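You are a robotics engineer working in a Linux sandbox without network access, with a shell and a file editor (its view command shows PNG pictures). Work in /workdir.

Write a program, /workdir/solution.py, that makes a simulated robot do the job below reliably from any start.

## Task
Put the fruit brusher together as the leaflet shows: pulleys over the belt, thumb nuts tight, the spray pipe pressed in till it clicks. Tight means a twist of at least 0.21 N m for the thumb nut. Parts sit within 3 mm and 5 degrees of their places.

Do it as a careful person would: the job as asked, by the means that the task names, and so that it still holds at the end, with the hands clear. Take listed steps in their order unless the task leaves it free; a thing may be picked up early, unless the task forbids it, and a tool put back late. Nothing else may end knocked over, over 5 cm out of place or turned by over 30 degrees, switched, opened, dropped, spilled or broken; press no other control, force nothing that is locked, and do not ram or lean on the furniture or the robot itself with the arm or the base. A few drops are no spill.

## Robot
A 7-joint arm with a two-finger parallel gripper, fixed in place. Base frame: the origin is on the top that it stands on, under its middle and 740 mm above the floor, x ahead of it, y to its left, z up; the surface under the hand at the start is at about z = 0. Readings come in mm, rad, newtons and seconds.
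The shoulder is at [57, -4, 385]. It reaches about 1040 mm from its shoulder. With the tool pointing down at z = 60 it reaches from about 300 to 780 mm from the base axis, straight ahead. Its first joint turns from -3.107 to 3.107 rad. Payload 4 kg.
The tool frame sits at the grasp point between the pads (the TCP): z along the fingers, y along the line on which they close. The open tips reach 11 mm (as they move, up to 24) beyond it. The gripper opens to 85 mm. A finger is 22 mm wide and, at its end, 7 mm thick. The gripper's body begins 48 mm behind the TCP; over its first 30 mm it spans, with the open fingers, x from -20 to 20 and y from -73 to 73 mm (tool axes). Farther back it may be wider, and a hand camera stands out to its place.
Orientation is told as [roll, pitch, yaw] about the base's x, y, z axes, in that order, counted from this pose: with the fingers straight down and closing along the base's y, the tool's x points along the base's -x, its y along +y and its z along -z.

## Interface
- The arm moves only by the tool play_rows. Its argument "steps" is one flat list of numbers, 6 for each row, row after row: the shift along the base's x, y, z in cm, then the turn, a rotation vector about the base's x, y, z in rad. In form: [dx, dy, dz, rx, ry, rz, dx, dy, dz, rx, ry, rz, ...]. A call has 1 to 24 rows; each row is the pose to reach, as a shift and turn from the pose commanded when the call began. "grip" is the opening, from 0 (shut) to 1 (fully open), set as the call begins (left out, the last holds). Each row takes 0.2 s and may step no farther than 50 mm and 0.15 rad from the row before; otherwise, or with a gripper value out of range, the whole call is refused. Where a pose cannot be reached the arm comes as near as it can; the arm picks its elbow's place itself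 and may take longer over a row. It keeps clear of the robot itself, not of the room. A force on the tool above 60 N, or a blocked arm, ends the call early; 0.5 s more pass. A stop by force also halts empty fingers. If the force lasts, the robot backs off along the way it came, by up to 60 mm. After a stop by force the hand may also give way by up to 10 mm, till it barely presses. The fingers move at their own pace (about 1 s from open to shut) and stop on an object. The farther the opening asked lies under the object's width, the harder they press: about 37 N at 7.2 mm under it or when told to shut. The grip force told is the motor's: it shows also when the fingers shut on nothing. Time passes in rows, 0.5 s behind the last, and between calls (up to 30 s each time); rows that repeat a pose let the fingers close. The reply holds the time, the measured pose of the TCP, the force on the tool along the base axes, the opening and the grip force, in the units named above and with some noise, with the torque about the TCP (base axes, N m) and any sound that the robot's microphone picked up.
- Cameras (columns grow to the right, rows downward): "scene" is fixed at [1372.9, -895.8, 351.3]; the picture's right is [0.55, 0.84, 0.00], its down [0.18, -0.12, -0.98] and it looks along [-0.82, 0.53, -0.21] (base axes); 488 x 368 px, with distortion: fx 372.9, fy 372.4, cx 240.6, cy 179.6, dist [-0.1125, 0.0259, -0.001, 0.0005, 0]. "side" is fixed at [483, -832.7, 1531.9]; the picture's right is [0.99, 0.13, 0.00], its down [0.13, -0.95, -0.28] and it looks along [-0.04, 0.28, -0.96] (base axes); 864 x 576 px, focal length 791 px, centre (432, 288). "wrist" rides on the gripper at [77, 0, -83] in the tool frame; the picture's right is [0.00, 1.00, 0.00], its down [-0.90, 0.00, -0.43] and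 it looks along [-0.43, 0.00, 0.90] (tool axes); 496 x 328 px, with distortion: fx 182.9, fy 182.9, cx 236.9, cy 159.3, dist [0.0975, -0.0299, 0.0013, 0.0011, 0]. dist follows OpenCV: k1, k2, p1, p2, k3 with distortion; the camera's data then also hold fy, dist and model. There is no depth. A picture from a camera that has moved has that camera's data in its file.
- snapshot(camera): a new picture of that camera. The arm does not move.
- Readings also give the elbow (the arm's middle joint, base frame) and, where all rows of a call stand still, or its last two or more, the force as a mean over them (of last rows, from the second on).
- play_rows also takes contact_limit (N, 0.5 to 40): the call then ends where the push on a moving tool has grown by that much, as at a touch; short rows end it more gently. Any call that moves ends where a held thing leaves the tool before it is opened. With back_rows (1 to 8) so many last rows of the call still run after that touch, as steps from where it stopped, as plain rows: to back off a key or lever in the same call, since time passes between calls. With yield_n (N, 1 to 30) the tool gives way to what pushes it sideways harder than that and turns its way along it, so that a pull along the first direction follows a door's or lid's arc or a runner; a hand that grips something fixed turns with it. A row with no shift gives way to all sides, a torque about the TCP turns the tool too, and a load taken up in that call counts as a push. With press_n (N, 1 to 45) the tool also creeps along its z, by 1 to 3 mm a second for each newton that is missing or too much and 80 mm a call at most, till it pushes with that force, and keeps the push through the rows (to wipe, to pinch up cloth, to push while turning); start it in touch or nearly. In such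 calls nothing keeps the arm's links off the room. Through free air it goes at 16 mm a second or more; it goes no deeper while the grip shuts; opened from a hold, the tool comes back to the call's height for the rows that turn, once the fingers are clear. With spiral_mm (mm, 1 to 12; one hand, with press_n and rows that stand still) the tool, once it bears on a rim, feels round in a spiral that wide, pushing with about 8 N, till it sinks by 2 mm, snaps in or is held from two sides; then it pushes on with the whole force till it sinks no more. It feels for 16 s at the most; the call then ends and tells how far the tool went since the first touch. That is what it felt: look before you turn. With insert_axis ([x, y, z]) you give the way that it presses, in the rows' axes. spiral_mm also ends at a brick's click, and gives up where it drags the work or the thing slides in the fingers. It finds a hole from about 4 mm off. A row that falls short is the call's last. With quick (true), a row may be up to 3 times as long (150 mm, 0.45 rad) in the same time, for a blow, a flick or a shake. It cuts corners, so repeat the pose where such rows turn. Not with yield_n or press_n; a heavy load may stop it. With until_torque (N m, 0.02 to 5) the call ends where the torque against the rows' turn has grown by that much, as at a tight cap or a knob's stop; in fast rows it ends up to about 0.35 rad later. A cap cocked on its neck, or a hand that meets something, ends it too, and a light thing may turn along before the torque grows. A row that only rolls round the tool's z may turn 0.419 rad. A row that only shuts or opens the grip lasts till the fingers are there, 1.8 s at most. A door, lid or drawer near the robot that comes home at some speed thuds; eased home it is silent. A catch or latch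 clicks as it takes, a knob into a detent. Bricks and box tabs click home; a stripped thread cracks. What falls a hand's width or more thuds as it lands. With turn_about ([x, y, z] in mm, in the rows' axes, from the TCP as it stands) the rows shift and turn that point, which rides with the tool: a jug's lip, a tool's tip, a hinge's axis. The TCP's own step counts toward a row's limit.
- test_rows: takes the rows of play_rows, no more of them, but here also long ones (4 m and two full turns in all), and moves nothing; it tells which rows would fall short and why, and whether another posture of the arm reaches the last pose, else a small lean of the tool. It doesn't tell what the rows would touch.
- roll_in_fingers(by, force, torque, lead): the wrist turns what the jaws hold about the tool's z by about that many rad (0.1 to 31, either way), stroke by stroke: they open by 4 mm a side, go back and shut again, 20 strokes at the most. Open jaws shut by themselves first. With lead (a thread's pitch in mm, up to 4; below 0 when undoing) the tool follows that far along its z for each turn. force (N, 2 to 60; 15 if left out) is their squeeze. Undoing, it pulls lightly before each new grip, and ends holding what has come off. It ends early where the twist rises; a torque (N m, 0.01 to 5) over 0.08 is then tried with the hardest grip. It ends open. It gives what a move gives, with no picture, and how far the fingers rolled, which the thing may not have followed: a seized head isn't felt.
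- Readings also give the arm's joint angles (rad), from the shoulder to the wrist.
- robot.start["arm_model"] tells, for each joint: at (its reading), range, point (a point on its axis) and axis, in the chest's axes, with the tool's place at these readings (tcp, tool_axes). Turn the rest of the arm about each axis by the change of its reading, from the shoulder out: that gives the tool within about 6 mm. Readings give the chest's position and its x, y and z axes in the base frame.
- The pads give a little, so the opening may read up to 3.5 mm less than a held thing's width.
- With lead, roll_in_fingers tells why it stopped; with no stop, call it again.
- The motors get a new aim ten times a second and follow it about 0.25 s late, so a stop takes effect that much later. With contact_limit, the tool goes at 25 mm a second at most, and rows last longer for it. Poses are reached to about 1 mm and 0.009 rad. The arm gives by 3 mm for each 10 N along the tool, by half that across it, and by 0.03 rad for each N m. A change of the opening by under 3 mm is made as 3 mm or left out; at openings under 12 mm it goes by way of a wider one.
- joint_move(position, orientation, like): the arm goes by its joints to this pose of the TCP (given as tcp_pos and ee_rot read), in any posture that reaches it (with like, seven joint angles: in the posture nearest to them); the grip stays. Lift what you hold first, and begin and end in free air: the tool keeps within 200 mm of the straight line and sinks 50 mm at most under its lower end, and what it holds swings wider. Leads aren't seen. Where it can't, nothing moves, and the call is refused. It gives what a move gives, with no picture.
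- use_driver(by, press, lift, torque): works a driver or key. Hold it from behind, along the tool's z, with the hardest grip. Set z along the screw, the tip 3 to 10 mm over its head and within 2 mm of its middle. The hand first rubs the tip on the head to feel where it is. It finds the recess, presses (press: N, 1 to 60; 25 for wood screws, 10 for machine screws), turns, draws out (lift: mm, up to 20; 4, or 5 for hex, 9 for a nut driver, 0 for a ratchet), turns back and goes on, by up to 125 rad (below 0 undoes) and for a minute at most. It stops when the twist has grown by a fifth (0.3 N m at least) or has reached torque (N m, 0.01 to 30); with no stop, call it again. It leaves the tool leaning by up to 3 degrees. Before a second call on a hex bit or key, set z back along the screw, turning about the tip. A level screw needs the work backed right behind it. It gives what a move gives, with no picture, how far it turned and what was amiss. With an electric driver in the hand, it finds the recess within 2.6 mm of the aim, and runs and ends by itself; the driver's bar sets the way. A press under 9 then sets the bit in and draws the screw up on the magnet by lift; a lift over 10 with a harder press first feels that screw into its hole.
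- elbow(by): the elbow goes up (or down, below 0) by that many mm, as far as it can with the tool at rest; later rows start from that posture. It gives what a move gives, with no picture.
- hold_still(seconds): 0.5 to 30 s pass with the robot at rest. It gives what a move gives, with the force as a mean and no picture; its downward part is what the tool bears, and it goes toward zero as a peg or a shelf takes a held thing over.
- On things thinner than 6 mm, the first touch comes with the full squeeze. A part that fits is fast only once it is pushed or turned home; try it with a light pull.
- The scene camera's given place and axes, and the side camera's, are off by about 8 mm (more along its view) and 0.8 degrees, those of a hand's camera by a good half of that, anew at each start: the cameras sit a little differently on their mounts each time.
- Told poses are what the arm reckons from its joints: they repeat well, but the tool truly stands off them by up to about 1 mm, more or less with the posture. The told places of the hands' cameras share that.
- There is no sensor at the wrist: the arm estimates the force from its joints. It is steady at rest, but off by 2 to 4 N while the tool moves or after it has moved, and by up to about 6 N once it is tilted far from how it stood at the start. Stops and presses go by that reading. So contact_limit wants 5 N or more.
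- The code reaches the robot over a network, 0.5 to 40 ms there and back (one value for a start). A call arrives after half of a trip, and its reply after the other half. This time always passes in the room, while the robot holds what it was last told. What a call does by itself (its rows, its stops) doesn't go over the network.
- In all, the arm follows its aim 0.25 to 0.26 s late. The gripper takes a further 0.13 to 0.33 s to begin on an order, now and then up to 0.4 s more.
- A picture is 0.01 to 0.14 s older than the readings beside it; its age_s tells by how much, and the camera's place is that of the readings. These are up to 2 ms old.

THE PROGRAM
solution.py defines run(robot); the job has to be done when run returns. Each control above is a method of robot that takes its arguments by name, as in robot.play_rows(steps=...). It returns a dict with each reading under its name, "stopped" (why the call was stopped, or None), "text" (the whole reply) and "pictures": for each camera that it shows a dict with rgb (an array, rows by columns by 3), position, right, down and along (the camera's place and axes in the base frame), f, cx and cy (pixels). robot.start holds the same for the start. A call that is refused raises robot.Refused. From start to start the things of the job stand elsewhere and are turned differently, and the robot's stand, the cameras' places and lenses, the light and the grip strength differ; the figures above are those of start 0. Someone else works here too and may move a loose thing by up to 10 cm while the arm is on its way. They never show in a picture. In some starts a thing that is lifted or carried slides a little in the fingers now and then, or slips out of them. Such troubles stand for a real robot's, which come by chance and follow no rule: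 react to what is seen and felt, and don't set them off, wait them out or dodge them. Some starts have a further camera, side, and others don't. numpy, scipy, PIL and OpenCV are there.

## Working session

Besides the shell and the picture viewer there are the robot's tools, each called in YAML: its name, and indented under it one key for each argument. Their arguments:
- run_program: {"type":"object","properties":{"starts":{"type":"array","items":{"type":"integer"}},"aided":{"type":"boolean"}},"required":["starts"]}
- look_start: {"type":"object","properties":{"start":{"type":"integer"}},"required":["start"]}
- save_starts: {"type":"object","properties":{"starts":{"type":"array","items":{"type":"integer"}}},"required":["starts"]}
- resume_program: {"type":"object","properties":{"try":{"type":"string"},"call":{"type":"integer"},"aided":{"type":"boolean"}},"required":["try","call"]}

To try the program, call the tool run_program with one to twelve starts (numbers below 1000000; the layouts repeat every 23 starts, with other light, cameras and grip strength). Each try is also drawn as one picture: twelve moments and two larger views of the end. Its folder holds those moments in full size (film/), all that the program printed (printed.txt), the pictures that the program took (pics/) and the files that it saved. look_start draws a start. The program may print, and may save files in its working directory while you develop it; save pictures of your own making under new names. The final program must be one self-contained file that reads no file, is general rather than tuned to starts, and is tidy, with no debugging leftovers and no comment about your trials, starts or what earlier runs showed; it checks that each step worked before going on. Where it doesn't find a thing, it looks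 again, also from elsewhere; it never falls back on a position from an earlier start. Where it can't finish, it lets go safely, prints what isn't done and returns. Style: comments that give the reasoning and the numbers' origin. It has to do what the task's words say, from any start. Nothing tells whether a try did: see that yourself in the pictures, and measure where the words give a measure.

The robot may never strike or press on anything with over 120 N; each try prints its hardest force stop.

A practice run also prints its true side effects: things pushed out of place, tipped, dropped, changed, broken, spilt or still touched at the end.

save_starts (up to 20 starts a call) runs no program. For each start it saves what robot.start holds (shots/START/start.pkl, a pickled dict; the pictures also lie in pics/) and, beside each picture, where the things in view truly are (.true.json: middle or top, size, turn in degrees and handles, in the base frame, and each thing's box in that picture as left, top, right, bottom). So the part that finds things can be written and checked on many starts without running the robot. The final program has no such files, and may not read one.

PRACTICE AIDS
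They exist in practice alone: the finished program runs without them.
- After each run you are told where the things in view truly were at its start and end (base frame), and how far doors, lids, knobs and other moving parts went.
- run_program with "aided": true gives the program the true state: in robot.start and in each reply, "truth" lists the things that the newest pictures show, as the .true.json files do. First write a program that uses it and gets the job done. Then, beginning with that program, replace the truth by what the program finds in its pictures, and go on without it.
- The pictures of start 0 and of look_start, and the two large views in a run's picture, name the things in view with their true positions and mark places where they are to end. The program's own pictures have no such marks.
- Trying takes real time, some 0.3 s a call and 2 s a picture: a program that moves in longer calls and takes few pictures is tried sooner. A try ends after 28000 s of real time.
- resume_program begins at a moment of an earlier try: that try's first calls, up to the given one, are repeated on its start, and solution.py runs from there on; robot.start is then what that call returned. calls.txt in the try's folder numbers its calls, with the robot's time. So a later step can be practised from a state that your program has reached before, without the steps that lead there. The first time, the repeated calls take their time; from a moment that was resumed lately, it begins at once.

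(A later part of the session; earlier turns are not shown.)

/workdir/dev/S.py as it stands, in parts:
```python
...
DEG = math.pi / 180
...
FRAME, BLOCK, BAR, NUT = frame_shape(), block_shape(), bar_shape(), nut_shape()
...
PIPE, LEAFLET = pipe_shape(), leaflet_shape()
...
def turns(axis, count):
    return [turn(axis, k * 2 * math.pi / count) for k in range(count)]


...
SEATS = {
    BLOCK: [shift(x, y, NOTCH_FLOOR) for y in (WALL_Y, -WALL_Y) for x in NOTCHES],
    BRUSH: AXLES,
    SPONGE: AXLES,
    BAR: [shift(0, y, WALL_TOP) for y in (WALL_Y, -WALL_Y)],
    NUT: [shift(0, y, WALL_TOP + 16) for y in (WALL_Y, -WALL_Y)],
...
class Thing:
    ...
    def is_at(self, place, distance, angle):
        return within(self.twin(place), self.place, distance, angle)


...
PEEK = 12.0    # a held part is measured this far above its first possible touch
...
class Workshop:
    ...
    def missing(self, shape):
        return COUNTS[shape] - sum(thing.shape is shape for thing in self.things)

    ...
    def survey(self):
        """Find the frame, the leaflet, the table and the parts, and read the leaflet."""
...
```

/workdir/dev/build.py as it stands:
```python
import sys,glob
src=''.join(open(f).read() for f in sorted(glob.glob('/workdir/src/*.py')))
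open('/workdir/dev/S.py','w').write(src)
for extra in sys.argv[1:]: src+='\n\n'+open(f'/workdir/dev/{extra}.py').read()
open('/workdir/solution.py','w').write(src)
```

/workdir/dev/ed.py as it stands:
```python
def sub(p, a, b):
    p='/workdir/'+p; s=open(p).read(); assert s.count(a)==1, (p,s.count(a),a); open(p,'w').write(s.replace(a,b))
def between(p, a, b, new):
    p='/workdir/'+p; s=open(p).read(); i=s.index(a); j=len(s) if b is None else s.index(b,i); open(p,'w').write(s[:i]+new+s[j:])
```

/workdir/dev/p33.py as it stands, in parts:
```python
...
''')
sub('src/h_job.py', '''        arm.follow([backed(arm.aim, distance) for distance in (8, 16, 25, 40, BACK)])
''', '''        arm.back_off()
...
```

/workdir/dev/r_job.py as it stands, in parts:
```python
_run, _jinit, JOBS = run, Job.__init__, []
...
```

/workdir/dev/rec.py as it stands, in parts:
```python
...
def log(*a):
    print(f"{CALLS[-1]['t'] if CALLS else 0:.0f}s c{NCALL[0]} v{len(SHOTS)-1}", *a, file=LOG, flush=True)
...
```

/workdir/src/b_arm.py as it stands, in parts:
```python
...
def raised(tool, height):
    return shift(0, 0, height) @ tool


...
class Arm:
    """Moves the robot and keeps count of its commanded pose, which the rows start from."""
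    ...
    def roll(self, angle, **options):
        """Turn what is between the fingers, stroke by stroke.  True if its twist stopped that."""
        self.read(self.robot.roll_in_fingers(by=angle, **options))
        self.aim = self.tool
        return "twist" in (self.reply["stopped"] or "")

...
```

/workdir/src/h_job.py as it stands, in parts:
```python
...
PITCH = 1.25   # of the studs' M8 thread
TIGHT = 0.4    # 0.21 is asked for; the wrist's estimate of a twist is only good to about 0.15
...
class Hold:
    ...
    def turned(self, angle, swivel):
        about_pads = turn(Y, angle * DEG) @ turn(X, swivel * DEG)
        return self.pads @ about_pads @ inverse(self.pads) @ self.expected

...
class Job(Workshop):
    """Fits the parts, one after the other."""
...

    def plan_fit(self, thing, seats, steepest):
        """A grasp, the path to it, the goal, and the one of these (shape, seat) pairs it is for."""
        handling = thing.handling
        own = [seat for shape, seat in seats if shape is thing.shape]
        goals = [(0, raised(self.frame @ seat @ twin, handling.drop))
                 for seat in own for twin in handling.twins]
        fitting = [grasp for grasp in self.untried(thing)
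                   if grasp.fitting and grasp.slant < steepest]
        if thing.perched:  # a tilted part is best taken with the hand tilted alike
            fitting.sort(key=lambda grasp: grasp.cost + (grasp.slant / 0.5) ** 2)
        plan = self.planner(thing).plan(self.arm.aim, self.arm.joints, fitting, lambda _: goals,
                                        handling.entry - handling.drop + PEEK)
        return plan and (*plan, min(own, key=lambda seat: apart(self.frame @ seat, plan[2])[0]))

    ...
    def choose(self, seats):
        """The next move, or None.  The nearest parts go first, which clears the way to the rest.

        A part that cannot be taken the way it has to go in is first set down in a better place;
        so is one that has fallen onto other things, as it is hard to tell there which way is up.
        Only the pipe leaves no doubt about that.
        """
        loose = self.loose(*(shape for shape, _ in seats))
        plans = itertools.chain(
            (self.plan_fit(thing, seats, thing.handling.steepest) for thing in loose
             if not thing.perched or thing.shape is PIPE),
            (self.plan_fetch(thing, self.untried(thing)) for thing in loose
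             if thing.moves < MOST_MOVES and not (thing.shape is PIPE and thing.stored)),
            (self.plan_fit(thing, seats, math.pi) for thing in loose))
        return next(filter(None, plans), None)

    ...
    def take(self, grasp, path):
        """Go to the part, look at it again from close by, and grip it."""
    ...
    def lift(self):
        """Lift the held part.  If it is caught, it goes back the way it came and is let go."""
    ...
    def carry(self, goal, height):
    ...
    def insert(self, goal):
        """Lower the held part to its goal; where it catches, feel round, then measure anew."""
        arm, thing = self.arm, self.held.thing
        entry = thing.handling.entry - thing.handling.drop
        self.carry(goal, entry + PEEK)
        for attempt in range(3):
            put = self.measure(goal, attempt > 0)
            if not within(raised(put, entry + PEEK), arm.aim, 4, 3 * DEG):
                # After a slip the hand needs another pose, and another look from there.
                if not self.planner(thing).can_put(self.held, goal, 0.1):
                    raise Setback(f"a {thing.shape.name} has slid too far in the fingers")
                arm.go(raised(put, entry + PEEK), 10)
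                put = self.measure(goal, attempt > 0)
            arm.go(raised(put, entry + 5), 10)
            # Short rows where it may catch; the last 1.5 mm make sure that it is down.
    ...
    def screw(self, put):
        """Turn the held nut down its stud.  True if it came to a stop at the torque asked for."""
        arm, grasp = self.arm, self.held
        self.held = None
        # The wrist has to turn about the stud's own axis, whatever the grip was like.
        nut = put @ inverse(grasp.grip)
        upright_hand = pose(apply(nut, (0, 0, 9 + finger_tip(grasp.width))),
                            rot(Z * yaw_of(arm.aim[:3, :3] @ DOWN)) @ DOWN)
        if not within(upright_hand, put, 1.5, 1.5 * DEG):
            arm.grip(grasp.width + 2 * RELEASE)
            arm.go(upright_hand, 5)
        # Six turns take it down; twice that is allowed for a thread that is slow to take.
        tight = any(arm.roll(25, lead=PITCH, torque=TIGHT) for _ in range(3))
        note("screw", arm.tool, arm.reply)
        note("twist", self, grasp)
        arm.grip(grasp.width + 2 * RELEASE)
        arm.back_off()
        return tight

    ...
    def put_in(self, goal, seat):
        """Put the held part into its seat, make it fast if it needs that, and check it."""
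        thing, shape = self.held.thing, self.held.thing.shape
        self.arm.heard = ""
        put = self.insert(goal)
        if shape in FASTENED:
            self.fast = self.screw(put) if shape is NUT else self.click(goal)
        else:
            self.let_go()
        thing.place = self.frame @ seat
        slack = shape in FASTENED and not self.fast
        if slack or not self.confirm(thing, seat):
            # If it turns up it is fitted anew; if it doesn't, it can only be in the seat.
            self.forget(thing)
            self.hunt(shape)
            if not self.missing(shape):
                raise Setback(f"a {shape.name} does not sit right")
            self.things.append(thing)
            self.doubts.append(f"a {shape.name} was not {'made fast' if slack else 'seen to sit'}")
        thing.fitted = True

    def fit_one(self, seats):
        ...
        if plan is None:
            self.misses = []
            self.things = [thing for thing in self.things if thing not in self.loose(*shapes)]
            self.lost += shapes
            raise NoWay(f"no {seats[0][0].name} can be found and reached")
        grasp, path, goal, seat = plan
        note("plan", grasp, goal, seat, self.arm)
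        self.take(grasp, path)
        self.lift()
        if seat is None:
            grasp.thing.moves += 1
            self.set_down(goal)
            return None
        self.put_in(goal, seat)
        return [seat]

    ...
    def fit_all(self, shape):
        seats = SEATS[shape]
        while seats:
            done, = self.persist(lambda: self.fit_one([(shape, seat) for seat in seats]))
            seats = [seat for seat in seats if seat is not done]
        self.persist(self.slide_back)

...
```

run_program:
  starts: [1162,1163,1164,1165,1166,1167,1168,1169,1170,1171,1172,1182]

```text
start 1162: the program ran to its end; ended at 954 s after 352 calls; force stops 0; side effects: none; picture: runs/051_start1162/film.png
truly, at the start (base frame, mm): bearing block middle [199.0, 425.0, 15.0], turned -153.0 degrees; bearing block middle [248.0, 295.0, 15.0], turned -175.0 degrees; bearing block middle [127.0, 433.0, 15.0], turned 0.0 degrees; bearing block middle [201.0, 286.0, 15.0], turned 143.0 degrees; bearing block middle [-31.0, 425.0, 15.0], turned 164.0 degrees; bearing block middle [152.0, 119.0, 15.0], turned 150.0 degrees; bearing block middle [417.0, 477.0, 15.0], turned 86.0 degrees; bearing block middle [-30.0, 240.0, 15.0], turned 18.0 degrees; brush roller middle [727.0, 284.0, 33.0], turned 178.0 degrees; brush roller middle [883.0, 278.0, 33.0], turned 178.0 degrees; sponge roller middle [650.0, 287.0, 33.0], turned 178.0 degrees; sponge roller middle [805.0, 281.0, 33.0], turned 178.0 degrees; clamp bar middle [446.0, 545.0, 8.0], turned 165.0 degrees; clamp bar middle [206.0, 488.0, 8.0], turned -177.0 degrees; thumb nut middle [676.0, 472.0, 12.0], turned 124.0 degrees; thumb nut middle [592.0, 481.0, 12.0], turned -67.0 degrees
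truly, at the end (base frame, mm): bearing block middle [528.0, 420.0, 60.0], turned 179.0 degrees; bearing block middle [469.0, 249.0, 60.0], turned 180.0 degrees; bearing block middle [353.0, 250.0, 60.0], turned 0.0 degrees; bearing block middle [527.0, 249.0, 60.0], turned -1.0 degrees; bearing block middle [411.0, 250.0, 60.0], turned 0.0 degrees; bearing block middle [411.0, 420.0, 60.0], turned 180.0 degrees; bearing block middle [470.0, 420.0, 60.0], turned 0.0 degrees; bearing block middle [353.0, 420.0, 60.0], turned -180.0 degrees; brush roller middle [469.0, 324.0, 65.0], turned 180.0 degrees; brush roller middle [527.0, 325.0, 65.0], turned 180.0 degrees; sponge roller middle [411.0, 326.0, 65.0], turned 180.0 degrees; sponge roller middle [353.0, 324.0, 65.0], turned -180.0 degrees; clamp bar middle [440.0, 420.0, 83.0], turned 180.0 degrees; clamp bar middle [440.0, 250.0, 83.0], turned 180.0 degrees; thumb nut middle [440.0, 250.0, 102.0], turned 85.0 degrees; thumb nut middle [440.0, 420.0, 102.0], turned -95.0 degrees
The fruit brusher is put together.

start 1163: the program ran to its end; ended at 900 s after 314 calls; force stops 0; side effects: none; picture: runs/051_start1163/film.png
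truly, at the start (base frame, mm): bearing block middle [602.0, -158.0, 15.0], turned -7.0 degrees; bearing block middle [540.0, -520.0, 15.0], turned -47.0 degrees; bearing block middle [640.0, -258.0, 15.0], turned 13.0 degrees; bearing block middle [639.0, -424.0, 15.0], turned -91.0 degrees; bearing block middle [486.0, -152.0, 15.0], turned 161.0 degrees; bearing block middle [704.0, -383.0, 15.0], turned 98.0 degrees; bearing block middle [715.0, -274.0, 15.0], turned 85.0 degrees; bearing block middle [725.0, -538.0, 15.0], turned -136.0 degrees; brush roller middle [148.0, -317.0, 33.0], turned -19.0 degrees; brush roller middle [1.0, -267.0, 33.0], turned -19.0 degrees; sponge roller middle [222.0, -342.0, 33.0], turned -19.0 degrees; sponge roller middle [75.0, -292.0, 33.0], turned -19.0 degrees; clamp bar middle [348.0, -524.0, 8.0], turned 2.0 degrees; clamp bar middle [690.0, -490.0, 8.0], turned -1.0 degrees; thumb nut middle [70.0, -485.0, 12.0], turned -71.0 degrees; thumb nut middle [180.0, -524.0, 12.0], turned -174.0 degrees
truly, at the end (base frame, mm): bearing block middle [489.0, -250.0, 60.0], turned 0.0 degrees; bearing block middle [373.0, -250.0, 60.0], turned 0.0 degrees; bearing block middle [431.0, -250.0, 60.0], turned 0.0 degrees; bearing block middle [489.0, -420.0, 60.0], turned 0.0 degrees; bearing block middle [547.0, -250.0, 60.0], turned 180.0 degrees; bearing block middle [431.0, -420.0, 60.0], turned 180.0 degrees; bearing block middle [547.0, -420.0, 60.0], turned -180.0 degrees; bearing block middle [373.0, -420.0, 60.0], turned 0.0 degrees; brush roller middle [372.0, -325.0, 65.0], turned 0.0 degrees; brush roller middle [430.0, -325.0, 65.0], turned 0.0 degrees; sponge roller middle [489.0, -324.0, 65.0], turned 0.0 degrees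; sponge roller middle [547.0, -325.0, 65.0], turned 0.0 degrees; clamp bar middle [460.0, -250.0, 83.0], turned 0.0 degrees; clamp bar middle [460.0, -420.0, 83.0], turned 0.0 degrees; thumb nut middle [460.0, -420.0, 102.0], turned -45.0 degrees; thumb nut middle [460.0, -250.0, 102.0], turned 166.0 degrees
The fruit brusher is put together.

start 1164: the program ran to its end; ended at 1017 s after 355 calls; force stops 0; side effects: none; picture: runs/051_start1164/film.png
truly, at the start (base frame, mm): bearing block middle [601.0, 269.0, 15.0], turned -36.0 degrees; bearing block middle [637.0, -52.0, 15.0], turned -129.0 degrees; bearing block middle [759.0, 224.0, 15.0], turned -131.0 degrees; bearing block middle [702.0, 28.0, 15.0], turned -137.0 degrees; bearing block middle [940.0, 367.0, 15.0], turned -150.0 degrees; bearing block middle [655.0, 240.0, 15.0], turned 80.0 degrees; bearing block middle [781.0, 161.0, 15.0], turned -171.0 degrees; bearing block middle [623.0, 316.0, 15.0], turned 124.0 degrees; brush roller middle [333.0, -122.0, 33.0], turned 36.0 degrees; brush roller middle [206.0, -214.0, 33.0], turned 36.0 degrees; sponge roller middle [396.0, -77.0, 33.0], turned 36.0 degrees; sponge roller middle [270.0, -168.0, 33.0], turned 36.0 degrees; clamp bar middle [727.0, -39.0, 8.0], turned -144.0 degrees; clamp bar middle [913.0, 208.0, 8.0], turned -141.0 degrees; thumb nut middle [561.0, -118.0, 12.0], turned 142.0 degrees; thumb nut middle [473.0, -268.0, 12.0], turned -155.0 degrees
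truly, at the end (base frame, mm): bearing block middle [522.0, 169.0, 60.0], turned 45.0 degrees; bearing block middle [564.0, 210.0, 60.0], turned -135.0 degrees; bearing block middle [684.0, 90.0, 60.0], turned -135.0 degrees; bearing block middle [602.0, 8.0, 60.0], turned 45.0 degrees; bearing block middle [561.0, -34.0, 60.0], turned -135.0 degrees; bearing block middle [481.0, 129.0, 60.0], turned 45.0 degrees; bearing block middle [643.0, 49.0, 60.0], turned -135.0 degrees; bearing block middle [440.0, 87.0, 60.0], turned -135.0 degrees; brush roller middle [534.0, 75.0, 65.0], turned 45.0 degrees; brush roller middle [494.0, 32.0, 65.0], turned 45.0 degrees; sponge roller middle [575.0, 116.0, 65.0], turned 45.0 degrees; sponge roller middle [617.0, 158.0, 65.0], turned 45.0 degrees; clamp bar middle [502.0, 148.0, 83.0], turned -135.0 degrees; clamp bar middle [622.0, 28.0, 83.0], turned -135.0 degrees; thumb nut middle [502.0, 148.0, 102.0], turned 170.0 degrees; thumb nut middle [622.0, 28.0, 102.0], turned -140.0 degrees
The fruit brusher is put together.

start 1165: the program ran to its end; ended at 1013 s after 381 calls; force stops 0; side effects: none; picture: runs/051_start1165/film.png
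truly, at the start (base frame, mm): bearing block middle [638.0, 450.0, 15.0], turned -173.0 degrees; bearing block middle [913.0, 469.0, 15.0], turned -59.0 degrees; bearing block middle [594.0, 364.0, 15.0], turned 21.0 degrees; bearing block middle [751.0, 192.0, 15.0], turned 11.0 degrees; bearing block middle [840.0, 96.0, 15.0], turned 115.0 degrees; bearing block middle [734.0, 278.0, 15.0], turned -2.0 degrees; bearing block middle [675.0, 287.0, 15.0], turned -162.0 degrees; bearing block middle [938.0, 377.0, 15.0], turned -127.0 degrees; brush roller middle [340.0, -85.0, 33.0], turned 61.0 degrees; brush roller middle [263.0, -221.0, 33.0], turned 61.0 degrees; sponge roller middle [378.0, -17.0, 33.0], turned 61.0 degrees; sponge roller middle [301.0, -153.0, 33.0], turned 61.0 degrees; clamp bar middle [663.0, 13.0, 8.0], turned 60.0 degrees; clamp bar middle [845.0, 186.0, 8.0], turned 52.0 degrees; thumb nut middle [568.0, -147.0, 12.0], turned -32.0 degrees; thumb nut middle [534.0, -206.0, 12.0], turned 103.0 degrees
truly, at the end (base frame, mm): bearing block middle [441.0, 157.0, 60.0], turned -135.0 degrees; bearing block middle [561.0, 37.0, 60.0], turned 45.0 degrees; bearing block middle [563.0, 280.0, 60.0], turned 45.0 degrees; bearing block middle [684.0, 161.0, 60.0], turned 45.0 degrees; bearing block middle [643.0, 119.0, 60.0], turned -135.0 degrees; bearing block middle [481.0, 198.0, 60.0], turned 45.0 degrees; bearing block middle [523.0, 239.0, 60.0], turned -135.0 degrees; bearing block middle [601.0, 79.0, 60.0], turned -135.0 degrees; brush roller middle [534.0, 146.0, 65.0], turned 45.0 degrees; brush roller middle [493.0, 105.0, 65.0], turned 45.0 degrees; sponge roller middle [576.0, 186.0, 65.0], turned 45.0 degrees; sponge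 roller middle [616.0, 227.0, 65.0], turned 45.0 degrees; clamp bar middle [502.0, 220.0, 83.0], turned 45.0 degrees; clamp bar middle [623.0, 99.0, 83.0], turned 45.0 degrees; thumb nut middle [502.0, 219.0, 102.0], turned -4.0 degrees; thumb nut middle [622.0, 99.0, 102.0], turned 82.0 degrees
The fruit brusher is put together.

start 1166: the program ran to its end; ended at 874 s after 307 calls; force stops 0; side effects: none; picture: runs/051_start1166/film.png
truly, at the start (base frame, mm): bearing block middle [649.0, 271.0, 15.0], turned -2.0 degrees; bearing block middle [567.0, 210.0, 15.0], turned 54.0 degrees; bearing block middle [401.0, 298.0, 15.0], turned -80.0 degrees; bearing block middle [583.0, 359.0, 15.0], turned 108.0 degrees; bearing block middle [555.0, 270.0, 15.0], turned -14.0 degrees; bearing block middle [661.0, 218.0, 15.0], turned 37.0 degrees; bearing block middle [819.0, 241.0, 15.0], turned 137.0 degrees; bearing block middle [617.0, 14.0, 15.0], turned -17.0 degrees; brush roller middle [225.0, -113.0, 33.0], turned 43.0 degrees; brush roller middle [111.0, -220.0, 33.0], turned 43.0 degrees; sponge roller middle [282.0, -60.0, 33.0], turned 43.0 degrees; sponge roller middle [168.0, -167.0, 33.0], turned 43.0 degrees; clamp bar middle [483.0, -99.0, 8.0], turned 38.0 degrees; clamp bar middle [706.0, 146.0, 8.0], turned 45.0 degrees; thumb nut middle [361.0, -211.0, 12.0], turned -110.0 degrees; thumb nut middle [364.0, -294.0, 12.0], turned -178.0 degrees
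truly, at the end (base frame, mm): bearing block middle [420.0, -33.0, 60.0], turned 45.0 degrees; bearing block middle [381.0, 169.0, 60.0], turned 45.0 degrees; bearing block middle [421.0, 210.0, 60.0], turned -135.0 degrees; bearing block middle [501.0, 49.0, 60.0], turned 45.0 degrees; bearing block middle [542.0, 90.0, 60.0], turned 45.0 degrees; bearing block middle [460.0, 8.0, 60.0], turned 45.0 degrees; bearing block middle [299.0, 87.0, 60.0], turned -135.0 degrees; bearing block middle [340.0, 128.0, 60.0], turned 45.0 degrees; brush roller middle [393.0, 75.0, 65.0], turned 45.0 degrees; brush roller middle [353.0, 34.0, 65.0], turned 45.0 degrees; sponge roller middle [475.0, 157.0, 65.0], turned 45.0 degrees; sponge roller middle [434.0, 116.0, 65.0], turned 45.0 degrees; clamp bar middle [361.0, 148.0, 83.0], turned 45.0 degrees; clamp bar middle [482.0, 28.0, 83.0], turned 45.0 degrees; thumb nut middle [481.0, 28.0, 102.0], turned -90.0 degrees; thumb nut middle [361.0, 148.0, 102.0], turned -94.0 degrees
The fruit brusher is put together.

start 1167: the program ran to its end; ended at 906 s after 302 calls; force stops 0; side effects: none; picture: runs/051_start1167/film.png
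truly, at the start (base frame, mm): bearing block middle [672.0, 409.0, 15.0], turned 132.0 degrees; bearing block middle [638.0, 182.0, 15.0], turned -143.0 degrees; bearing block middle [689.0, 208.0, 15.0], turned 150.0 degrees; bearing block middle [594.0, 223.0, 15.0], turned -126.0 degrees; bearing block middle [555.0, 168.0, 15.0], turned -176.0 degrees; bearing block middle [396.0, 127.0, 15.0], turned 53.0 degrees; bearing block middle [703.0, 23.0, 15.0], turned 2.0 degrees; bearing block middle [595.0, 354.0, 15.0], turned -80.0 degrees; brush roller middle [208.0, -158.0, 33.0], turned 45.0 degrees; brush roller middle [96.0, -268.0, 33.0], turned 45.0 degrees; sponge roller middle [263.0, -104.0, 33.0], turned 45.0 degrees; sponge roller middle [152.0, -213.0, 33.0], turned 45.0 degrees; clamp bar middle [635.0, -116.0, 8.0], turned -142.0 degrees; clamp bar middle [836.0, 79.0, 8.0], turned -132.0 degrees; thumb nut middle [414.0, -205.0, 12.0], turned 85.0 degrees; thumb nut middle [633.0, -27.0, 12.0], turned 37.0 degrees
truly, at the end (base frame, mm): bearing block middle [490.0, -104.0, 60.0], turned -135.0 degrees; bearing block middle [370.0, 16.0, 60.0], turned -135.0 degrees; bearing block middle [532.0, -63.0, 60.0], turned -135.0 degrees; bearing block middle [411.0, 57.0, 60.0], turned -135.0 degrees; bearing block middle [452.0, 98.0, 60.0], turned -135.0 degrees; bearing block middle [493.0, 139.0, 60.0], turned 45.0 degrees; bearing block middle [572.0, -22.0, 60.0], turned 45.0 degrees; bearing block middle [614.0, 19.0, 60.0], turned -135.0 degrees; brush roller middle [424.0, -37.0, 65.0], turned 45.0 degrees; brush roller middle [465.0, 3.0, 65.0], turned 45.0 degrees; sponge roller middle [505.0, 46.0, 65.0], turned 45.0 degrees; sponge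 roller middle [545.0, 86.0, 65.0], turned 45.0 degrees; clamp bar middle [431.0, 77.0, 83.0], turned -135.0 degrees; clamp bar middle [552.0, -42.0, 83.0], turned -135.0 degrees; thumb nut middle [552.0, -42.0, 102.0], turned 85.0 degrees; thumb nut middle [431.0, 78.0, 102.0], turned 37.0 degrees
The fruit brusher is put together.

start 1168: the program ran to its end; ended at 898 s after 310 calls; force stops 0; side effects: none; picture: runs/051_start1168/film.png
truly, at the start (base frame, mm): bearing block middle [756.0, -280.0, 15.0], turned 142.0 degrees; bearing block middle [936.0, -399.0, 15.0], turned -11.0 degrees; bearing block middle [613.0, -73.0, 15.0], turned 156.0 degrees; bearing block middle [563.0, -68.0, 15.0], turned 38.0 degrees; bearing block middle [664.0, -146.0, 15.0], turned 3.0 degrees; bearing block middle [756.0, -330.0, 15.0], turned -57.0 degrees; bearing block middle [742.0, -222.0, 15.0], turned -41.0 degrees; bearing block middle [459.0, -79.0, 15.0], turned 91.0 degrees; brush roller middle [154.0, -253.0, 33.0], turned 4.0 degrees; brush roller middle [-2.0, -263.0, 33.0], turned 4.0 degrees; sponge roller middle [232.0, -248.0, 33.0], turned 4.0 degrees; sponge roller middle [76.0, -258.0, 33.0], turned 4.0 degrees; clamp bar middle [406.0, -453.0, 8.0], turned 4.0 degrees; clamp bar middle [633.0, -358.0, 8.0], turned 71.0 degrees; thumb nut middle [492.0, -395.0, 12.0], turned 140.0 degrees; thumb nut middle [135.0, -453.0, 12.0], turned 68.0 degrees
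truly, at the end (base frame, mm): bearing block middle [489.0, -321.0, 60.0], turned -180.0 degrees; bearing block middle [373.0, -320.0, 60.0], turned 0.0 degrees; bearing block middle [431.0, -150.0, 60.0], turned -180.0 degrees; bearing block middle [489.0, -150.0, 60.0], turned 1.0 degrees; bearing block middle [373.0, -150.0, 60.0], turned 0.0 degrees; bearing block middle [431.0, -320.0, 60.0], turned 0.0 degrees; bearing block middle [547.0, -320.0, 60.0], turned 0.0 degrees; bearing block middle [547.0, -150.0, 60.0], turned -180.0 degrees; brush roller middle [373.0, -226.0, 65.0], turned 0.0 degrees; brush roller middle [431.0, -225.0, 65.0], turned 0.0 degrees; sponge roller middle [547.0, -226.0, 65.0], turned 0.0 degrees; sponge roller middle [489.0, -225.0, 65.0], turned 0.0 degrees; clamp bar middle [460.0, -149.0, 83.0], turned 0.0 degrees; clamp bar middle [460.0, -320.0, 83.0], turned -180.0 degrees; thumb nut middle [460.0, -150.0, 102.0], turned 176.0 degrees; thumb nut middle [460.0, -320.0, 102.0], turned 69.0 degrees
The fruit brusher is put together.

start 1169: the program ran to its end; ended at 940 s after 328 calls; force stops 0; side effects: none; picture: runs/051_start1169/film.png
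truly, at the start (base frame, mm): bearing block middle [694.0, 141.0, 15.0], turned -52.0 degrees; bearing block middle [693.0, 265.0, 15.0], turned -34.0 degrees; bearing block middle [891.0, 101.0, 15.0], turned 144.0 degrees; bearing block middle [757.0, 171.0, 15.0], turned 117.0 degrees; bearing block middle [761.0, -24.0, 15.0], turned -25.0 degrees; bearing block middle [614.0, 262.0, 15.0], turned -178.0 degrees; bearing block middle [697.0, 199.0, 15.0], turned -113.0 degrees; bearing block middle [509.0, 240.0, 15.0], turned 87.0 degrees; brush roller middle [235.0, -146.0, 33.0], turned 36.0 degrees; brush roller middle [108.0, -237.0, 33.0], turned 36.0 degrees; sponge roller middle [298.0, -100.0, 33.0], turned 36.0 degrees; sponge roller middle [171.0, -191.0, 33.0], turned 36.0 degrees; clamp bar middle [563.0, -140.0, 8.0], turned -155.0 degrees; clamp bar middle [751.0, 79.0, 8.0], turned 53.0 degrees; thumb nut middle [275.0, -321.0, 12.0], turned -68.0 degrees; thumb nut middle [490.0, -274.0, 12.0], turned -139.0 degrees
truly, at the end (base frame, mm): bearing block middle [411.0, 57.0, 60.0], turned 45.0 degrees; bearing block middle [614.0, 19.0, 60.0], turned 45.0 degrees; bearing block middle [490.0, -104.0, 60.0], turned -135.0 degrees; bearing block middle [531.0, -63.0, 60.0], turned -136.0 degrees; bearing block middle [572.0, -22.0, 60.0], turned 45.0 degrees; bearing block middle [452.0, 98.0, 60.0], turned -135.0 degrees; bearing block middle [369.0, 16.0, 60.0], turned -135.0 degrees; bearing block middle [493.0, 139.0, 60.0], turned 45.0 degrees; brush roller middle [464.0, 4.0, 65.0], turned 45.0 degrees; brush roller middle [423.0, -37.0, 65.0], turned 45.0 degrees; sponge roller middle [506.0, 45.0, 65.0], turned 45.0 degrees;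 sponge roller middle [546.0, 86.0, 65.0], turned 45.0 degrees; clamp bar middle [432.0, 78.0, 83.0], turned -135.0 degrees; clamp bar middle [552.0, -42.0, 83.0], turned 45.0 degrees; thumb nut middle [552.0, -43.0, 102.0], turned -48.0 degrees; thumb nut middle [431.0, 78.0, 102.0], turned -140.0 degrees
The fruit brusher is put together.

start 1170: the program ran to its end; ended at 1374 s after 584 calls; force stops 0; side effects: none; picture: runs/051_start1170/film.png
truly, at the start (base frame, mm): bearing block middle [637.0, -68.0, 15.0], turned 37.0 degrees; bearing block middle [602.0, 245.0, 15.0], turned -125.0 degrees; bearing block middle [719.0, 287.0, 15.0], turned 49.0 degrees; bearing block middle [559.0, 400.0, 15.0], turned -4.0 degrees; bearing block middle [839.0, 441.0, 15.0], turned 17.0 degrees; bearing block middle [710.0, 222.0, 15.0], turned 141.0 degrees; bearing block middle [650.0, 233.0, 15.0], turned 67.0 degrees; bearing block middle [610.0, 305.0, 15.0], turned -30.0 degrees; brush roller middle [220.0, -122.0, 33.0], turned 67.0 degrees; brush roller middle [159.0, -266.0, 33.0], turned 67.0 degrees; sponge roller middle [251.0, -51.0, 33.0], turned 67.0 degrees; sponge roller middle [190.0, -194.0, 33.0], turned 67.0 degrees; clamp bar middle [621.0, -16.0, 8.0], turned 47.0 degrees; clamp bar middle [822.0, 136.0, 8.0], turned 25.0 degrees; thumb nut middle [479.0, -209.0, 12.0], turned 93.0 degrees; thumb nut middle [374.0, -253.0, 12.0], turned -173.0 degrees
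truly, at the end (base frame, mm): bearing block middle [493.0, 210.0, 60.0], turned 45.0 degrees; bearing block middle [452.0, 169.0, 60.0], turned -135.0 degrees; bearing block middle [532.0, 8.0, 60.0], turned 45.0 degrees; bearing block middle [613.0, 90.0, 60.0], turned 45.0 degrees; bearing block middle [490.0, -33.0, 60.0], turned 45.0 degrees; bearing block middle [572.0, 49.0, 60.0], turned -135.0 degrees; bearing block middle [370.0, 87.0, 60.0], turned 45.0 degrees; bearing block middle [410.0, 128.0, 60.0], turned 45.0 degrees; brush roller middle [423.0, 34.0, 65.0], turned 45.0 degrees; brush roller middle [463.0, 76.0, 65.0], turned 45.0 degrees; sponge roller middle [504.0, 116.0, 65.0], turned 45.0 degrees; sponge roller middle [546.0, 157.0, 65.0], turned 45.0 degrees; clamp bar middle [430.0, 148.0, 83.0], turned 45.0 degrees; clamp bar middle [551.0, 28.0, 83.0], turned 45.0 degrees; thumb nut middle [431.0, 148.0, 102.0], turned 79.0 degrees; thumb nut middle [552.0, 28.0, 102.0], turned 176.0 degrees
Stopped: a thumb nut is caught
Not fitted: spray pipe (1 of 1), thumb nut (1 of 2)

start 1171: the program ran to its end; ended at 1058 s after 384 calls; force stops 0; side effects: none; picture: runs/051_start1171/film.png
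truly, at the start (base frame, mm): bearing block middle [521.0, 283.0, 15.0], turned 22.0 degrees; bearing block middle [784.0, 410.0, 15.0], turned -112.0 degrees; bearing block middle [902.0, 328.0, 15.0], turned -35.0 degrees; bearing block middle [717.0, 44.0, 15.0], turned 89.0 degrees; bearing block middle [700.0, 197.0, 15.0], turned -80.0 degrees; bearing block middle [816.0, 485.0, 15.0], turned 4.0 degrees; bearing block middle [668.0, 250.0, 15.0], turned 144.0 degrees; bearing block middle [559.0, 314.0, 15.0], turned 45.0 degrees; brush roller middle [305.0, -112.0, 33.0], turned 47.0 degrees; brush roller middle [199.0, -226.0, 33.0], turned 47.0 degrees; sponge roller middle [358.0, -55.0, 33.0], turned 47.0 degrees; sponge roller middle [252.0, -169.0, 33.0], turned 47.0 degrees; clamp bar middle [681.0, -56.0, 8.0], turned 47.0 degrees; clamp bar middle [876.0, 104.0, 8.0], turned -144.0 degrees; thumb nut middle [675.0, -144.0, 12.0], turned -21.0 degrees; thumb nut middle [601.0, -190.0, 12.0], turned -125.0 degrees
truly, at the end (base frame, mm): bearing block middle [564.0, 210.0, 60.0], turned 45.0 degrees; bearing block middle [643.0, 48.0, 60.0], turned 45.0 degrees; bearing block middle [561.0, -34.0, 60.0], turned -135.0 degrees; bearing block middle [440.0, 87.0, 60.0], turned 45.0 degrees; bearing block middle [684.0, 89.0, 60.0], turned -135.0 degrees; bearing block middle [601.0, 8.0, 60.0], turned 45.0 degrees; bearing block middle [481.0, 128.0, 60.0], turned -135.0 degrees; bearing block middle [522.0, 170.0, 60.0], turned 45.0 degrees; brush roller middle [534.0, 74.0, 65.0], turned 45.0 degrees; brush roller middle [494.0, 33.0, 65.0], turned 45.0 degrees; sponge roller middle [574.0, 117.0, 65.0], turned 45.0 degrees; sponge roller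 middle [616.0, 158.0, 65.0], turned 45.0 degrees; clamp bar middle [501.0, 148.0, 83.0], turned 45.0 degrees; clamp bar middle [623.0, 29.0, 83.0], turned -135.0 degrees; thumb nut middle [502.0, 148.0, 102.0], turned -51.0 degrees; thumb nut middle [622.0, 28.0, 102.0], turned -143.0 degrees
The fruit brusher is put together.

start 1172: the program ran to its end; ended at 892 s after 314 calls; force stops 0; side effects: none; picture: runs/051_start1172/film.png
truly, at the start (base frame, mm): bearing block middle [440.0, 241.0, 15.0], turned -178.0 degrees; bearing block middle [642.0, 142.0, 15.0], turned 16.0 degrees; bearing block middle [581.0, 110.0, 15.0], turned -171.0 degrees; bearing block middle [556.0, 320.0, 15.0], turned -25.0 degrees; bearing block middle [490.0, 261.0, 15.0], turned -155.0 degrees; bearing block middle [672.0, 107.0, 15.0], turned -122.0 degrees; bearing block middle [399.0, 211.0, 15.0], turned -108.0 degrees; bearing block middle [331.0, 157.0, 15.0], turned -23.0 degrees; brush roller middle [178.0, -180.0, 33.0], turned 40.0 degrees; brush roller middle [59.0, -281.0, 33.0], turned 40.0 degrees; sponge roller middle [238.0, -130.0, 33.0], turned 40.0 degrees; sponge roller middle [118.0, -231.0, 33.0], turned 40.0 degrees; clamp bar middle [555.0, -84.0, 8.0], turned 62.0 degrees; clamp bar middle [821.0, 332.0, 8.0], turned 160.0 degrees; thumb nut middle [629.0, -121.0, 12.0], turned -74.0 degrees; thumb nut middle [325.0, -375.0, 12.0], turned -89.0 degrees
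truly, at the end (base frame, mm): bearing block middle [340.0, 58.0, 60.0], turned -135.0 degrees; bearing block middle [419.0, -104.0, 60.0], turned 45.0 degrees; bearing block middle [502.0, -22.0, 60.0], turned -135.0 degrees; bearing block middle [460.0, -63.0, 60.0], turned 45.0 degrees; bearing block middle [543.0, 19.0, 60.0], turned -135.0 degrees; bearing block middle [299.0, 17.0, 60.0], turned -135.0 degrees; bearing block middle [381.0, 98.0, 60.0], turned -135.0 degrees; bearing block middle [422.0, 139.0, 60.0], turned 46.0 degrees; brush roller middle [352.0, -37.0, 65.0], turned 45.0 degrees; brush roller middle [393.0, 4.0, 65.0], turned 45.0 degrees; sponge roller middle [434.0, 45.0, 65.0], turned 45.0 degrees; sponge roller middle [475.0, 87.0, 65.0], turned 45.0 degrees; clamp bar middle [361.0, 77.0, 83.0], turned 45.0 degrees; clamp bar middle [481.0, -42.0, 83.0], turned -135.0 degrees; thumb nut middle [361.0, 78.0, 102.0], turned -97.0 degrees; thumb nut middle [481.0, -43.0, 102.0], turned -50.0 degrees
The fruit brusher is put together.

start 1182: the program ran to its end; ended at 924 s after 310 calls; force stops 0; side effects: none; picture: runs/051_start1182/film.png
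truly, at the start (base frame, mm): bearing block middle [412.0, 434.0, 15.0], turned -180.0 degrees; bearing block middle [168.0, 317.0, 15.0], turned -97.0 degrees; bearing block middle [-88.0, 421.0, 15.0], turned -147.0 degrees; bearing block middle [221.0, 339.0, 15.0], turned 159.0 degrees; bearing block middle [219.0, 206.0, 15.0], turned -114.0 degrees; bearing block middle [223.0, 149.0, 15.0], turned 178.0 degrees; bearing block middle [124.0, 333.0, 15.0], turned 117.0 degrees; bearing block middle [55.0, 328.0, 15.0], turned -47.0 degrees; brush roller middle [706.0, 265.0, 33.0], turned -165.0 degrees; brush roller middle [857.0, 305.0, 33.0], turned -165.0 degrees; sponge roller middle [630.0, 245.0, 33.0], turned -165.0 degrees; sponge roller middle [781.0, 285.0, 33.0], turned -165.0 degrees; clamp bar middle [490.0, 526.0, 8.0], turned 4.0 degrees; clamp bar middle [196.0, 487.0, 8.0], turned -173.0 degrees; thumb nut middle [427.0, 106.0, 12.0], turned -161.0 degrees; thumb nut middle [587.0, 455.0, 12.0], turned -56.0 degrees
truly, at the end (base frame, mm): bearing block middle [361.0, 370.0, 60.0], turned -180.0 degrees; bearing block middle [361.0, 200.0, 60.0], turned -179.0 degrees; bearing block middle [419.0, 370.0, 60.0], turned 0.0 degrees; bearing block middle [477.0, 370.0, 60.0], turned -180.0 degrees; bearing block middle [303.0, 370.0, 60.0], turned 0.0 degrees; bearing block middle [477.0, 200.0, 60.0], turned -180.0 degrees; bearing block middle [303.0, 200.0, 60.0], turned 0.0 degrees; bearing block middle [419.0, 200.0, 60.0], turned -180.0 degrees; brush roller middle [419.0, 275.0, 65.0], turned -180.0 degrees; brush roller middle [478.0, 275.0, 65.0], turned -180.0 degrees; sponge roller middle [361.0, 275.0, 65.0], turned -180.0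 degrees; sponge roller middle [302.0, 274.0, 65.0], turned -180.0 degrees; clamp bar middle [390.0, 370.0, 83.0], turned 0.0 degrees; clamp bar middle [389.0, 200.0, 83.0], turned -180.0 degrees; thumb nut middle [390.0, 370.0, 102.0], turned 174.0 degrees; thumb nut middle [390.0, 200.0, 102.0], turned -92.0 degrees
The fruit brusher is put together.
```

```bash
cd /workdir; cat > dev/sumr.sh <<'EOF'
for d in /workdir/runs/$1_*; do echo $(basename $d) slid $(grep -c SLID $d/log.txt) spiral $(grep -c spiral $d/log.txt) stops $(grep -c STOP $d/log.txt) sounds $(awk '/PLAN spray pipe/{p=1} p' $d/log.txt | grep -o "heard: .*\|press [0-9]*" | sed 's/heard: //;s/press //' | tr '\n' ' '); grep "SETBACK\|perched" $d/log.txt | cut -c1-110; done
EOF
sh dev/sumr.sh 051
```

```text
051_start1162 slid 2 spiral 0 stops 0 sounds 15 21 27 snap pop 25 snap
421s c241 v61 SETBACK a clamp bar is not where it was
051_start1163 slid 1 spiral 2 stops 2 sounds snap 15
051_start1164 slid 2 spiral 0 stops 0 sounds 15 21 snap 27 pop snap
051_start1165 slid 2 spiral 1 stops 1 sounds snap 15
109s c72 v23 SETBACK the fingers missed a bearing block
051_start1166 slid 1 spiral 2 stops 2 sounds snap 15
051_start1167 slid 0 spiral 1 stops 1 sounds 15 snap 21
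051_start1168 slid 0 spiral 3 stops 2 sounds 15 21 snap 27
051_start1169 slid 2 spiral 4 stops 3 sounds 15 21 snap pop 27 snap
051_start1170 slid 3 spiral 2 stops 2 sounds
933s c329 v81   perched thumb nut 0.85 [-0.  85.1 90.6  0.6 -0.1 12.5]
933s c329 v81 SETBACK a thumb nut does not sit right
948s c339 v82 SETBACK a thumb nut is caught
964s c347 v85   perched thumb nut 0.86 [ 0.  84.5 90.5 -1.3  0.7 10.4]
982s c357 v86 SETBACK a thumb nut is caught
998s c365 v89   perched thumb nut 0.85 [ 0.2 84.7 91.6 -0.6  0.  11.5]
1020s c377 v90 SETBACK a thumb nut is caught
1034s c385 v93   perched thumb nut 0.84 [-0.1 85.  90.5  0.3  0.4 13.2]
1072s c415 v104 SETBACK a thumb nut is caught
1087s c423 v107   perched thumb nut 0.83 [ 0.1 85.1 91.6  0.3  0.3 11.3]
1111s c435 v108 SETBACK a thumb nut is caught
1130s c446 v113   perched thumb nut 0.86 [-0.1 85.1 90.8  0.8 -0.1  6.4]
1149s c456 v114 SETBACK a thumb nut is caught
1164s c464 v117   perched thumb nut 0.86 [-0.2 84.7 90.1 -0.6  0.9 12. ]
1183s c474 v118 SETBACK a thumb nut is caught
1213s c487 v123   perched thumb nut 0.86 [-0.  84.9 91.6 -0.6 -0.  11.4]
1254s c517 v134 SETBACK a thumb nut is caught
1270s c525 v137   perched thumb nut 0.88 [-0.1 84.5 90.2 -0.7  1.  12.5]
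1288s c535 v138 SETBACK a thumb nut is caught
1304s c543 v141   perched thumb nut 0.84 [ 0.4 85.5 91.3  1.4 -0.6 11.6]
1321s c553 v142 SETBACK a thumb nut is caught
1340s c564 v147   perched thumb nut 0.81 [  0.2  84.8  90.1  -0.3  -0.2 -24.6]
1356s c574 v148 SETBACK a thumb nut is caught
1371s c582 v151   perched thumb nut 0.88 [ 0.1 84.7 90.5 -0.4  0.1 13.5]
051_start1171 slid 6 spiral 1 stops 0 sounds 15 snap pop 21 snap
237s c143 v38 SETBACK stopped in row 9: the held thing left the tool; the commanded pose is now the measured o
051_start1172 slid 2 spiral 1 stops 1 sounds snap 15
228s c144 v38 SETBACK stopped in row 4: the held thing left the tool; the commanded pose is now the measured o
051_start1182 slid 1 spiral 1 stops 0 sounds 15 21 snap pop 27 snap
```

```bash
cd /workdir; awk '/PLAN thumb nut/{p=1} p' runs/051_start1170/log.txt | cut -c1-260 | head -40; grep -h "screw" runs/05[01]*/log.txt | cut -c1-260 | head -30
```

```text
490s c284 v71 PLAN thumb nut at [ 374.7 -252.8   14.9] up 1 r404 lean 0>0 w29.7/48  to [  0. -85.  91.] q3 -0.4
494s c287 v72   reloc thumb nut 0.94 [-0.6  0.9  0.1  0.  -0.   4.1]
505s c293 v73   held 0.79 [-0.2 -0.3 -0.1  0.3 -0.  -0. ] slid 0.80 [-0.2  0.  -0.1  1.  -0.  -0. ] 
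505s c293 v73   frame 0.86 [-0.6 -0.5 -0.6  0.  -0.1  0.2]
508s c295 v73   insert 0 [-0.2  0.5  1.4] [-1.8, -3.2, 7.3] 
508s c298 v73   screw [551.5  28.3 123.7] the twist at the wrist rose to the torque asked for ['fingers rolled: 9.442']
701s c301 v74   frame 0.77 [-0.6  0.3 -0.5 -0.  -0.   0.1]
701s c301 v74   inspect 0.91 [-0.2  0.5  0.2  1.1  0.1  0. ]
701s c301 v74 PLAN thumb nut at [ 480.  -209.2   15.2] up 1 r469 lean 0>0 w29.7/49  to [ 0. 85. 91.] q3 0.1
704s c304 v75   reloc thumb nut 0.92 [ 0.4 -0.1 -0.2 -0.  -0.   0.2]
715s c310 v76   held 0.84 [-0.1  0.5 -0.6  0.   0.  -0. ] slid 0.86 [ 1.2 -0.9 -2.1 -1.5 -1.5 -0. ] 
715s c310 v76   frame 0.91 [ 0.3  0.  -0.   0.1 -0.   0.1]
718s c312 v76   insert 0 [-0.   0.1  0.8] [-1.5, -2.6, 5.1] 
718s c315 v76   screw [430.3 147.9 126.4] None ['fingers rolled: 12.566']
926s c325 v79   reloc thumb nut 0.24 [   0.5    3.    10.  -123.6   61.    -7.5]
933s c329 v81   reloc thumb nut 0.14 [  2.7   0.5 -11.4 -52.8  -6.1 -12.3]
933s c329 v81   perched thumb nut 0.85 [-0.  85.1 90.6  0.6 -0.1 12.5]
933s c329 v81 SETBACK a thumb nut does not sit right
933s c329 v81 PLAN thumb nut at [431.2 148.2 105. ] up 1 r400 lean 0>0 w29.7/48  to ('table', array([406.1, 257.5,   3. ])) q3 0.3
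939s c332 v82   reloc thumb nut 0.88 [-0.   0.7  0.1  1.7  0.1 -2.9]
948s c339 v82 SETBACK a thumb nut is caught
964s c347 v85   perched thumb nut 0.86 [ 0.  84.5 90.5 -1.3  0.7 10.4]
964s c347 v85 PLAN thumb nut at [431.4 148.3 104.9] up 1 r400 lean 0>2 w29.7/49  to ('table', array([406.1, 257.5,   3. ])) q3 0.7
972s c350 v86   reloc thumb nut 0.88 [-1.  -0.9  0.2 -0.3  2.  -0.9]
982s c357 v86 SETBACK a thumb nut is caught
998s c365 v89   perched thumb nut 0.85 [ 0.2 84.7 91.6 -0.6  0.  11.5]
1003s c367 v89 PLAN thumb nut at [431.4 148.4 106. ] up 1 r400 lean 0>0 w29.7/49  to ('table', array([406.1, 257.5,   3. ])) q3 -0.0
1010s c370 v90   reloc thumb nut 0.82 [-0.9  0.7 -0.5  1.2  1.5 -1.2]
1020s c377 v90 SETBACK a thumb nut is caught
1034s c385 v93   perched thumb nut 0.84 [-0.1 85.  90.5  0.3  0.4 13.2]
1055s c405 v103 PLAN thumb nut at [431.2 148.3 105. ] up 1 r400 lean 0>1 w29.7/48  to ('table', array([406.1, 257.5,   3. ])) q3 -0.0
1061s c408 v104   reloc thumb nut 0.86 [ 0.3 -1.   0.6 -1.1  0.2 -0.9]
1072s c415 v104 SETBACK a thumb nut is caught
1087s c423 v107   perched thumb nut 0.83 [ 0.1 85.1 91.6  0.3  0.3 11.3]
1092s c425 v107 PLAN thumb nut at [431.3 148.5 106. ] up 1 r400 lean 0>0 w29.7/49  to ('table', array([427.2, 278.8,   3. ])) q3 0.0
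1101s c428 v108   reloc thumb nut 0.91 [ 0.7  0.8 -1.5  0.6 -1.9 -1.7]
1111s c435 v108 SETBACK a thumb nut is caught
1124s c442 v111   reloc thumb nut 0.09 [  9.6   4.6 -16.8 -52.8  -5.9 -11.8]
1130s c446 v113   reloc thumb nut 0.10 [  9.2   4.9 -17.1 -52.7  -6.5 -12.9]
1130s c446 v113   perched thumb nut 0.86 [-0.1 85.1 90.8  0.8 -0.1  6.4]
528s c318 v75   screw [ 460.6 -419.6  124.2] the twist at the wrist rose to the torque asked for ['fingers rolled: 9.652']
744s c339 v79   screw [ 460.4 -249.7  123.6] the twist at the wrist rose to the torque asked for ['fingers rolled: 9.442']
540s c315 v75   screw [621.9  27.8 128.4] the twist at the wrist rose to the torque asked for ['fingers rolled: 9.652']
748s c332 v78   screw [501.9 147.8 127. ] the twist at the wrist rose to the torque asked for ['fingers rolled: 9.634']
578s c346 v81   screw [551.9  28.  124.5] the twist at the wrist rose to the torque asked for ['fingers rolled: 9.425']
811s c377 v87   screw [431.7 148.2 125.6] the twist at the wrist rose to the torque asked for ['fingers rolled: 9.425']
480s c252 v62   screw [551.6 -42.1 126.1] the twist at the wrist rose to the torque asked for ['fingers rolled: 9.006']
693s c269 v65   screw [431.2  78.3 124.6] the twist at the wrist rose to the torque asked for ['fingers rolled: 8.988']
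467s c278 v66   screw [552.   27.8 125. ] the twist at the wrist rose to the torque asked for ['fingers rolled: 9.634']
678s c295 v69   screw [431.7 147.9 125.8] the twist at the wrist rose to the torque asked for ['fingers rolled: 9.425']
496s c285 v72   screw [551.3 -42.2 125.2] the twist at the wrist rose to the torque asked for ['fingers rolled: 8.988']
701s c306 v76   screw [431.7  78.1 123.9] the twist at the wrist rose to the torque asked for ['fingers rolled: 9.006']
484s c274 v65   screw [551.9 -41.7 124.4] the twist at the wrist rose to the torque asked for ['fingers rolled: 8.988']
688s c291 v68   screw [431.5  78.1 123.8] the twist at the wrist rose to the torque asked for ['fingers rolled: 8.988']
527s c308 v78   screw [622.8  99.3 127.4] the twist at the wrist rose to the torque asked for ['fingers rolled: 9.652']
740s c325 v81   screw [502.1 219.3 129. ] the twist at the wrist rose to the torque asked for ['fingers rolled: 9.006']
472s c279 v67   screw [552.2 -42.  126.8] the twist at the wrist rose to the torque asked for ['fingers rolled: 8.988']
676s c296 v70   screw [432.  78. 128.] the twist at the wrist rose to the torque asked for ['fingers rolled: 9.093']
531s c312 v84   screw [390.1 370.3 124.4] the twist at the wrist rose to the torque asked for ['fingers rolled: 9.425']
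741s c329 v87   screw [390.  200.4 124.3] the twist at the wrist rose to the torque asked for ['fingers rolled: 8.988']
475s c272 v65   screw [622.1  28.2 126.6] the twist at the wrist rose to the torque asked for ['fingers rolled: 9.634']
683s c289 v68   screw [502.3 148.1 126.8] the twist at the wrist rose to the torque asked for ['fingers rolled: 9.652']
473s c276 v66   screw [ 459.9 -320.   123.8] the twist at the wrist rose to the torque asked for ['fingers rolled: 9.634']
682s c293 v69   screw [ 460.3 -150.   125.8] the twist at the wrist rose to the torque asked for ['fingers rolled: 8.988']
492s c289 v71   screw [440.4 419.4 126.4] the twist at the wrist rose to the torque asked for ['fingers rolled: 9.634']
721s c320 v77   screw [440.2 249.5 127.1] the twist at the wrist rose to the torque asked for ['fingers rolled: 8.988']
469s c276 v65   screw [ 460.  -420.   125.7] the twist at the wrist rose to the torque asked for ['fingers rolled: 9.634']
678s c293 v68   screw [ 460.  -250.2  124.4] the twist at the wrist rose to the torque asked for ['fingers rolled: 9.46']
568s c311 v73   screw [622.5  28.  126.2] the twist at the wrist rose to the torque asked for ['fingers rolled: 9.634']
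781s c328 v76   screw [502.5 147.9 124.1] the twist at the wrist rose to the torque asked for ['fingers rolled: 9.739']
```

```bash
cd /workdir/dev; cat > p34.py <<'EOF'
from ed import *
sub('src/h_job.py', '''        # Six turns take it down; twice that is allowed for a thread that is slow to take.
        tight = any(arm.roll(25, lead=PITCH, torque=TIGHT) for _ in range(3))
''', '''        # One call makes two turns.  Six take the nut down its 7 mm of thread; twice that is
        # allowed for a thread that is slow to take.
        tight = any(arm.roll(13, lead=PITCH, torque=TIGHT) for _ in range(6))
''')
sub('src/h_job.py', '''    def plan_fit(self, thing, seats, steepest):''', '''    def stud_of(self, thing):
        """A list with the seat of the stud that a loose nut is on; it is empty if there is none."""
        return [seat for seat in SEATS[NUT] if thing.shape is NUT
                and thing.is_at(raised(self.frame @ seat, 4), 6, 25 * DEG)]

    def plan_fit(self, thing, seats, steepest):''')
sub('src/h_job.py', '''        own = [seat for shape, seat in seats if shape is thing.shape]
''', '''        own = self.stud_of(thing) or [seat for shape, seat in seats if shape is thing.shape]
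''')
sub('src/h_job.py', '''        Only the pipe leaves no doubt about that.
''', '''        Only the pipe leaves no doubt about that, and a nut on its stud.
''')
sub('src/h_job.py', '''             if not thing.perched or thing.shape is PIPE),''', '''             if not thing.perched or thing.shape is PIPE or self.stud_of(thing)),''')
sub('src/h_job.py', '''        self.arm.heard = ""
        put = self.insert(goal)
''', '''        self.arm.heard = ""
        # A nut that is on its stud already may have taken the thread, so it is only turned.
        put = self.arm.aim if self.stud_of(thing) else self.insert(goal)
''')
sub('src/h_job.py', '''        entry = thing.handling.entry - thing.handling.drop
        self.carry(goal, entry + PEEK)
''', '''        entry = thing.handling.entry - thing.handling.drop
        self.lift()
        self.carry(goal, entry + PEEK)
''')
sub('src/h_job.py', '''        self.lift()
        if seat is None:
            grasp.thing.moves += 1
''', '''        if seat is None:
            self.lift()
            grasp.thing.moves += 1
''')
sub('src/h_job.py', '''"""Lower the held part to its goal; where it catches, feel round, then measure anew."""''', '''"""Bring the gripped part to its goal; where it catches, feel round, then measure anew."""''')
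EOF
python p34.py; cat > r_nut.py <<'EOF'
# development: bars and nuts alone; the first turning of each nut is cut short
def _assemble(self):
    self.survey()
    self.fit_all(BAR); self.fit_all(NUT)
Job.assemble = _assemble
_roll, ROLLS = Arm.roll, [0]
def _roll2(self, angle, **o):
    ROLLS[0] += 1
    if 2 <= ROLLS[0] <= 6: return False
    if JOBS[0].missing(NUT) == 0 and sum(t.fitted for t in JOBS[0].things if t.shape is NUT) == 1:
        ROLLS.append(0)
        if len(ROLLS) <= 7: return False
    return _roll(self, angle, **o)
Arm.roll = _roll2
EOF
python build.py rec r_job r_nut; grep -n "Put the held part" -A24 /workdir/src/h_job.py
```

```text
454:        """Put the held part into its seat, make it fast if it needs that, and check it."""
455-        thing, shape = self.held.thing, self.held.thing.shape
456-        self.arm.heard = ""
457-        # A nut that is on its stud already may have taken the thread, so it is only turned.
458-        put = self.arm.aim if self.stud_of(thing) else self.insert(goal)
459-        if shape in FASTENED:
460-            self.fast = self.screw(put) if shape is NUT else self.click(goal)
461-        else:
462-            self.let_go()
463-        thing.place = self.frame @ seat
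464-        slack = shape in FASTENED and not self.fast
465-        if slack or not self.confirm(thing, seat):
466-            # If it turns up it is fitted anew; if it doesn't, it can only be in the seat.
467-            self.forget(thing)
468-            self.hunt(shape)
469-            if not self.missing(shape):
470-                raise Setback(f"a {shape.name} does not sit right")
471-            self.things.append(thing)
472-            self.doubts.append(f"a {shape.name} was not {'made fast' if slack else 'seen to sit'}")
473-        thing.fitted = True
474-
475-    def fit_one(self, seats):
476-        """Make one move toward filling one of these (shape, seat) pairs.  Gives it once filled."""
477-        shapes = {shape for shape, _ in seats}
478-        # A part that was lost may have turned up in its seat.  There a nut has any turn.
```

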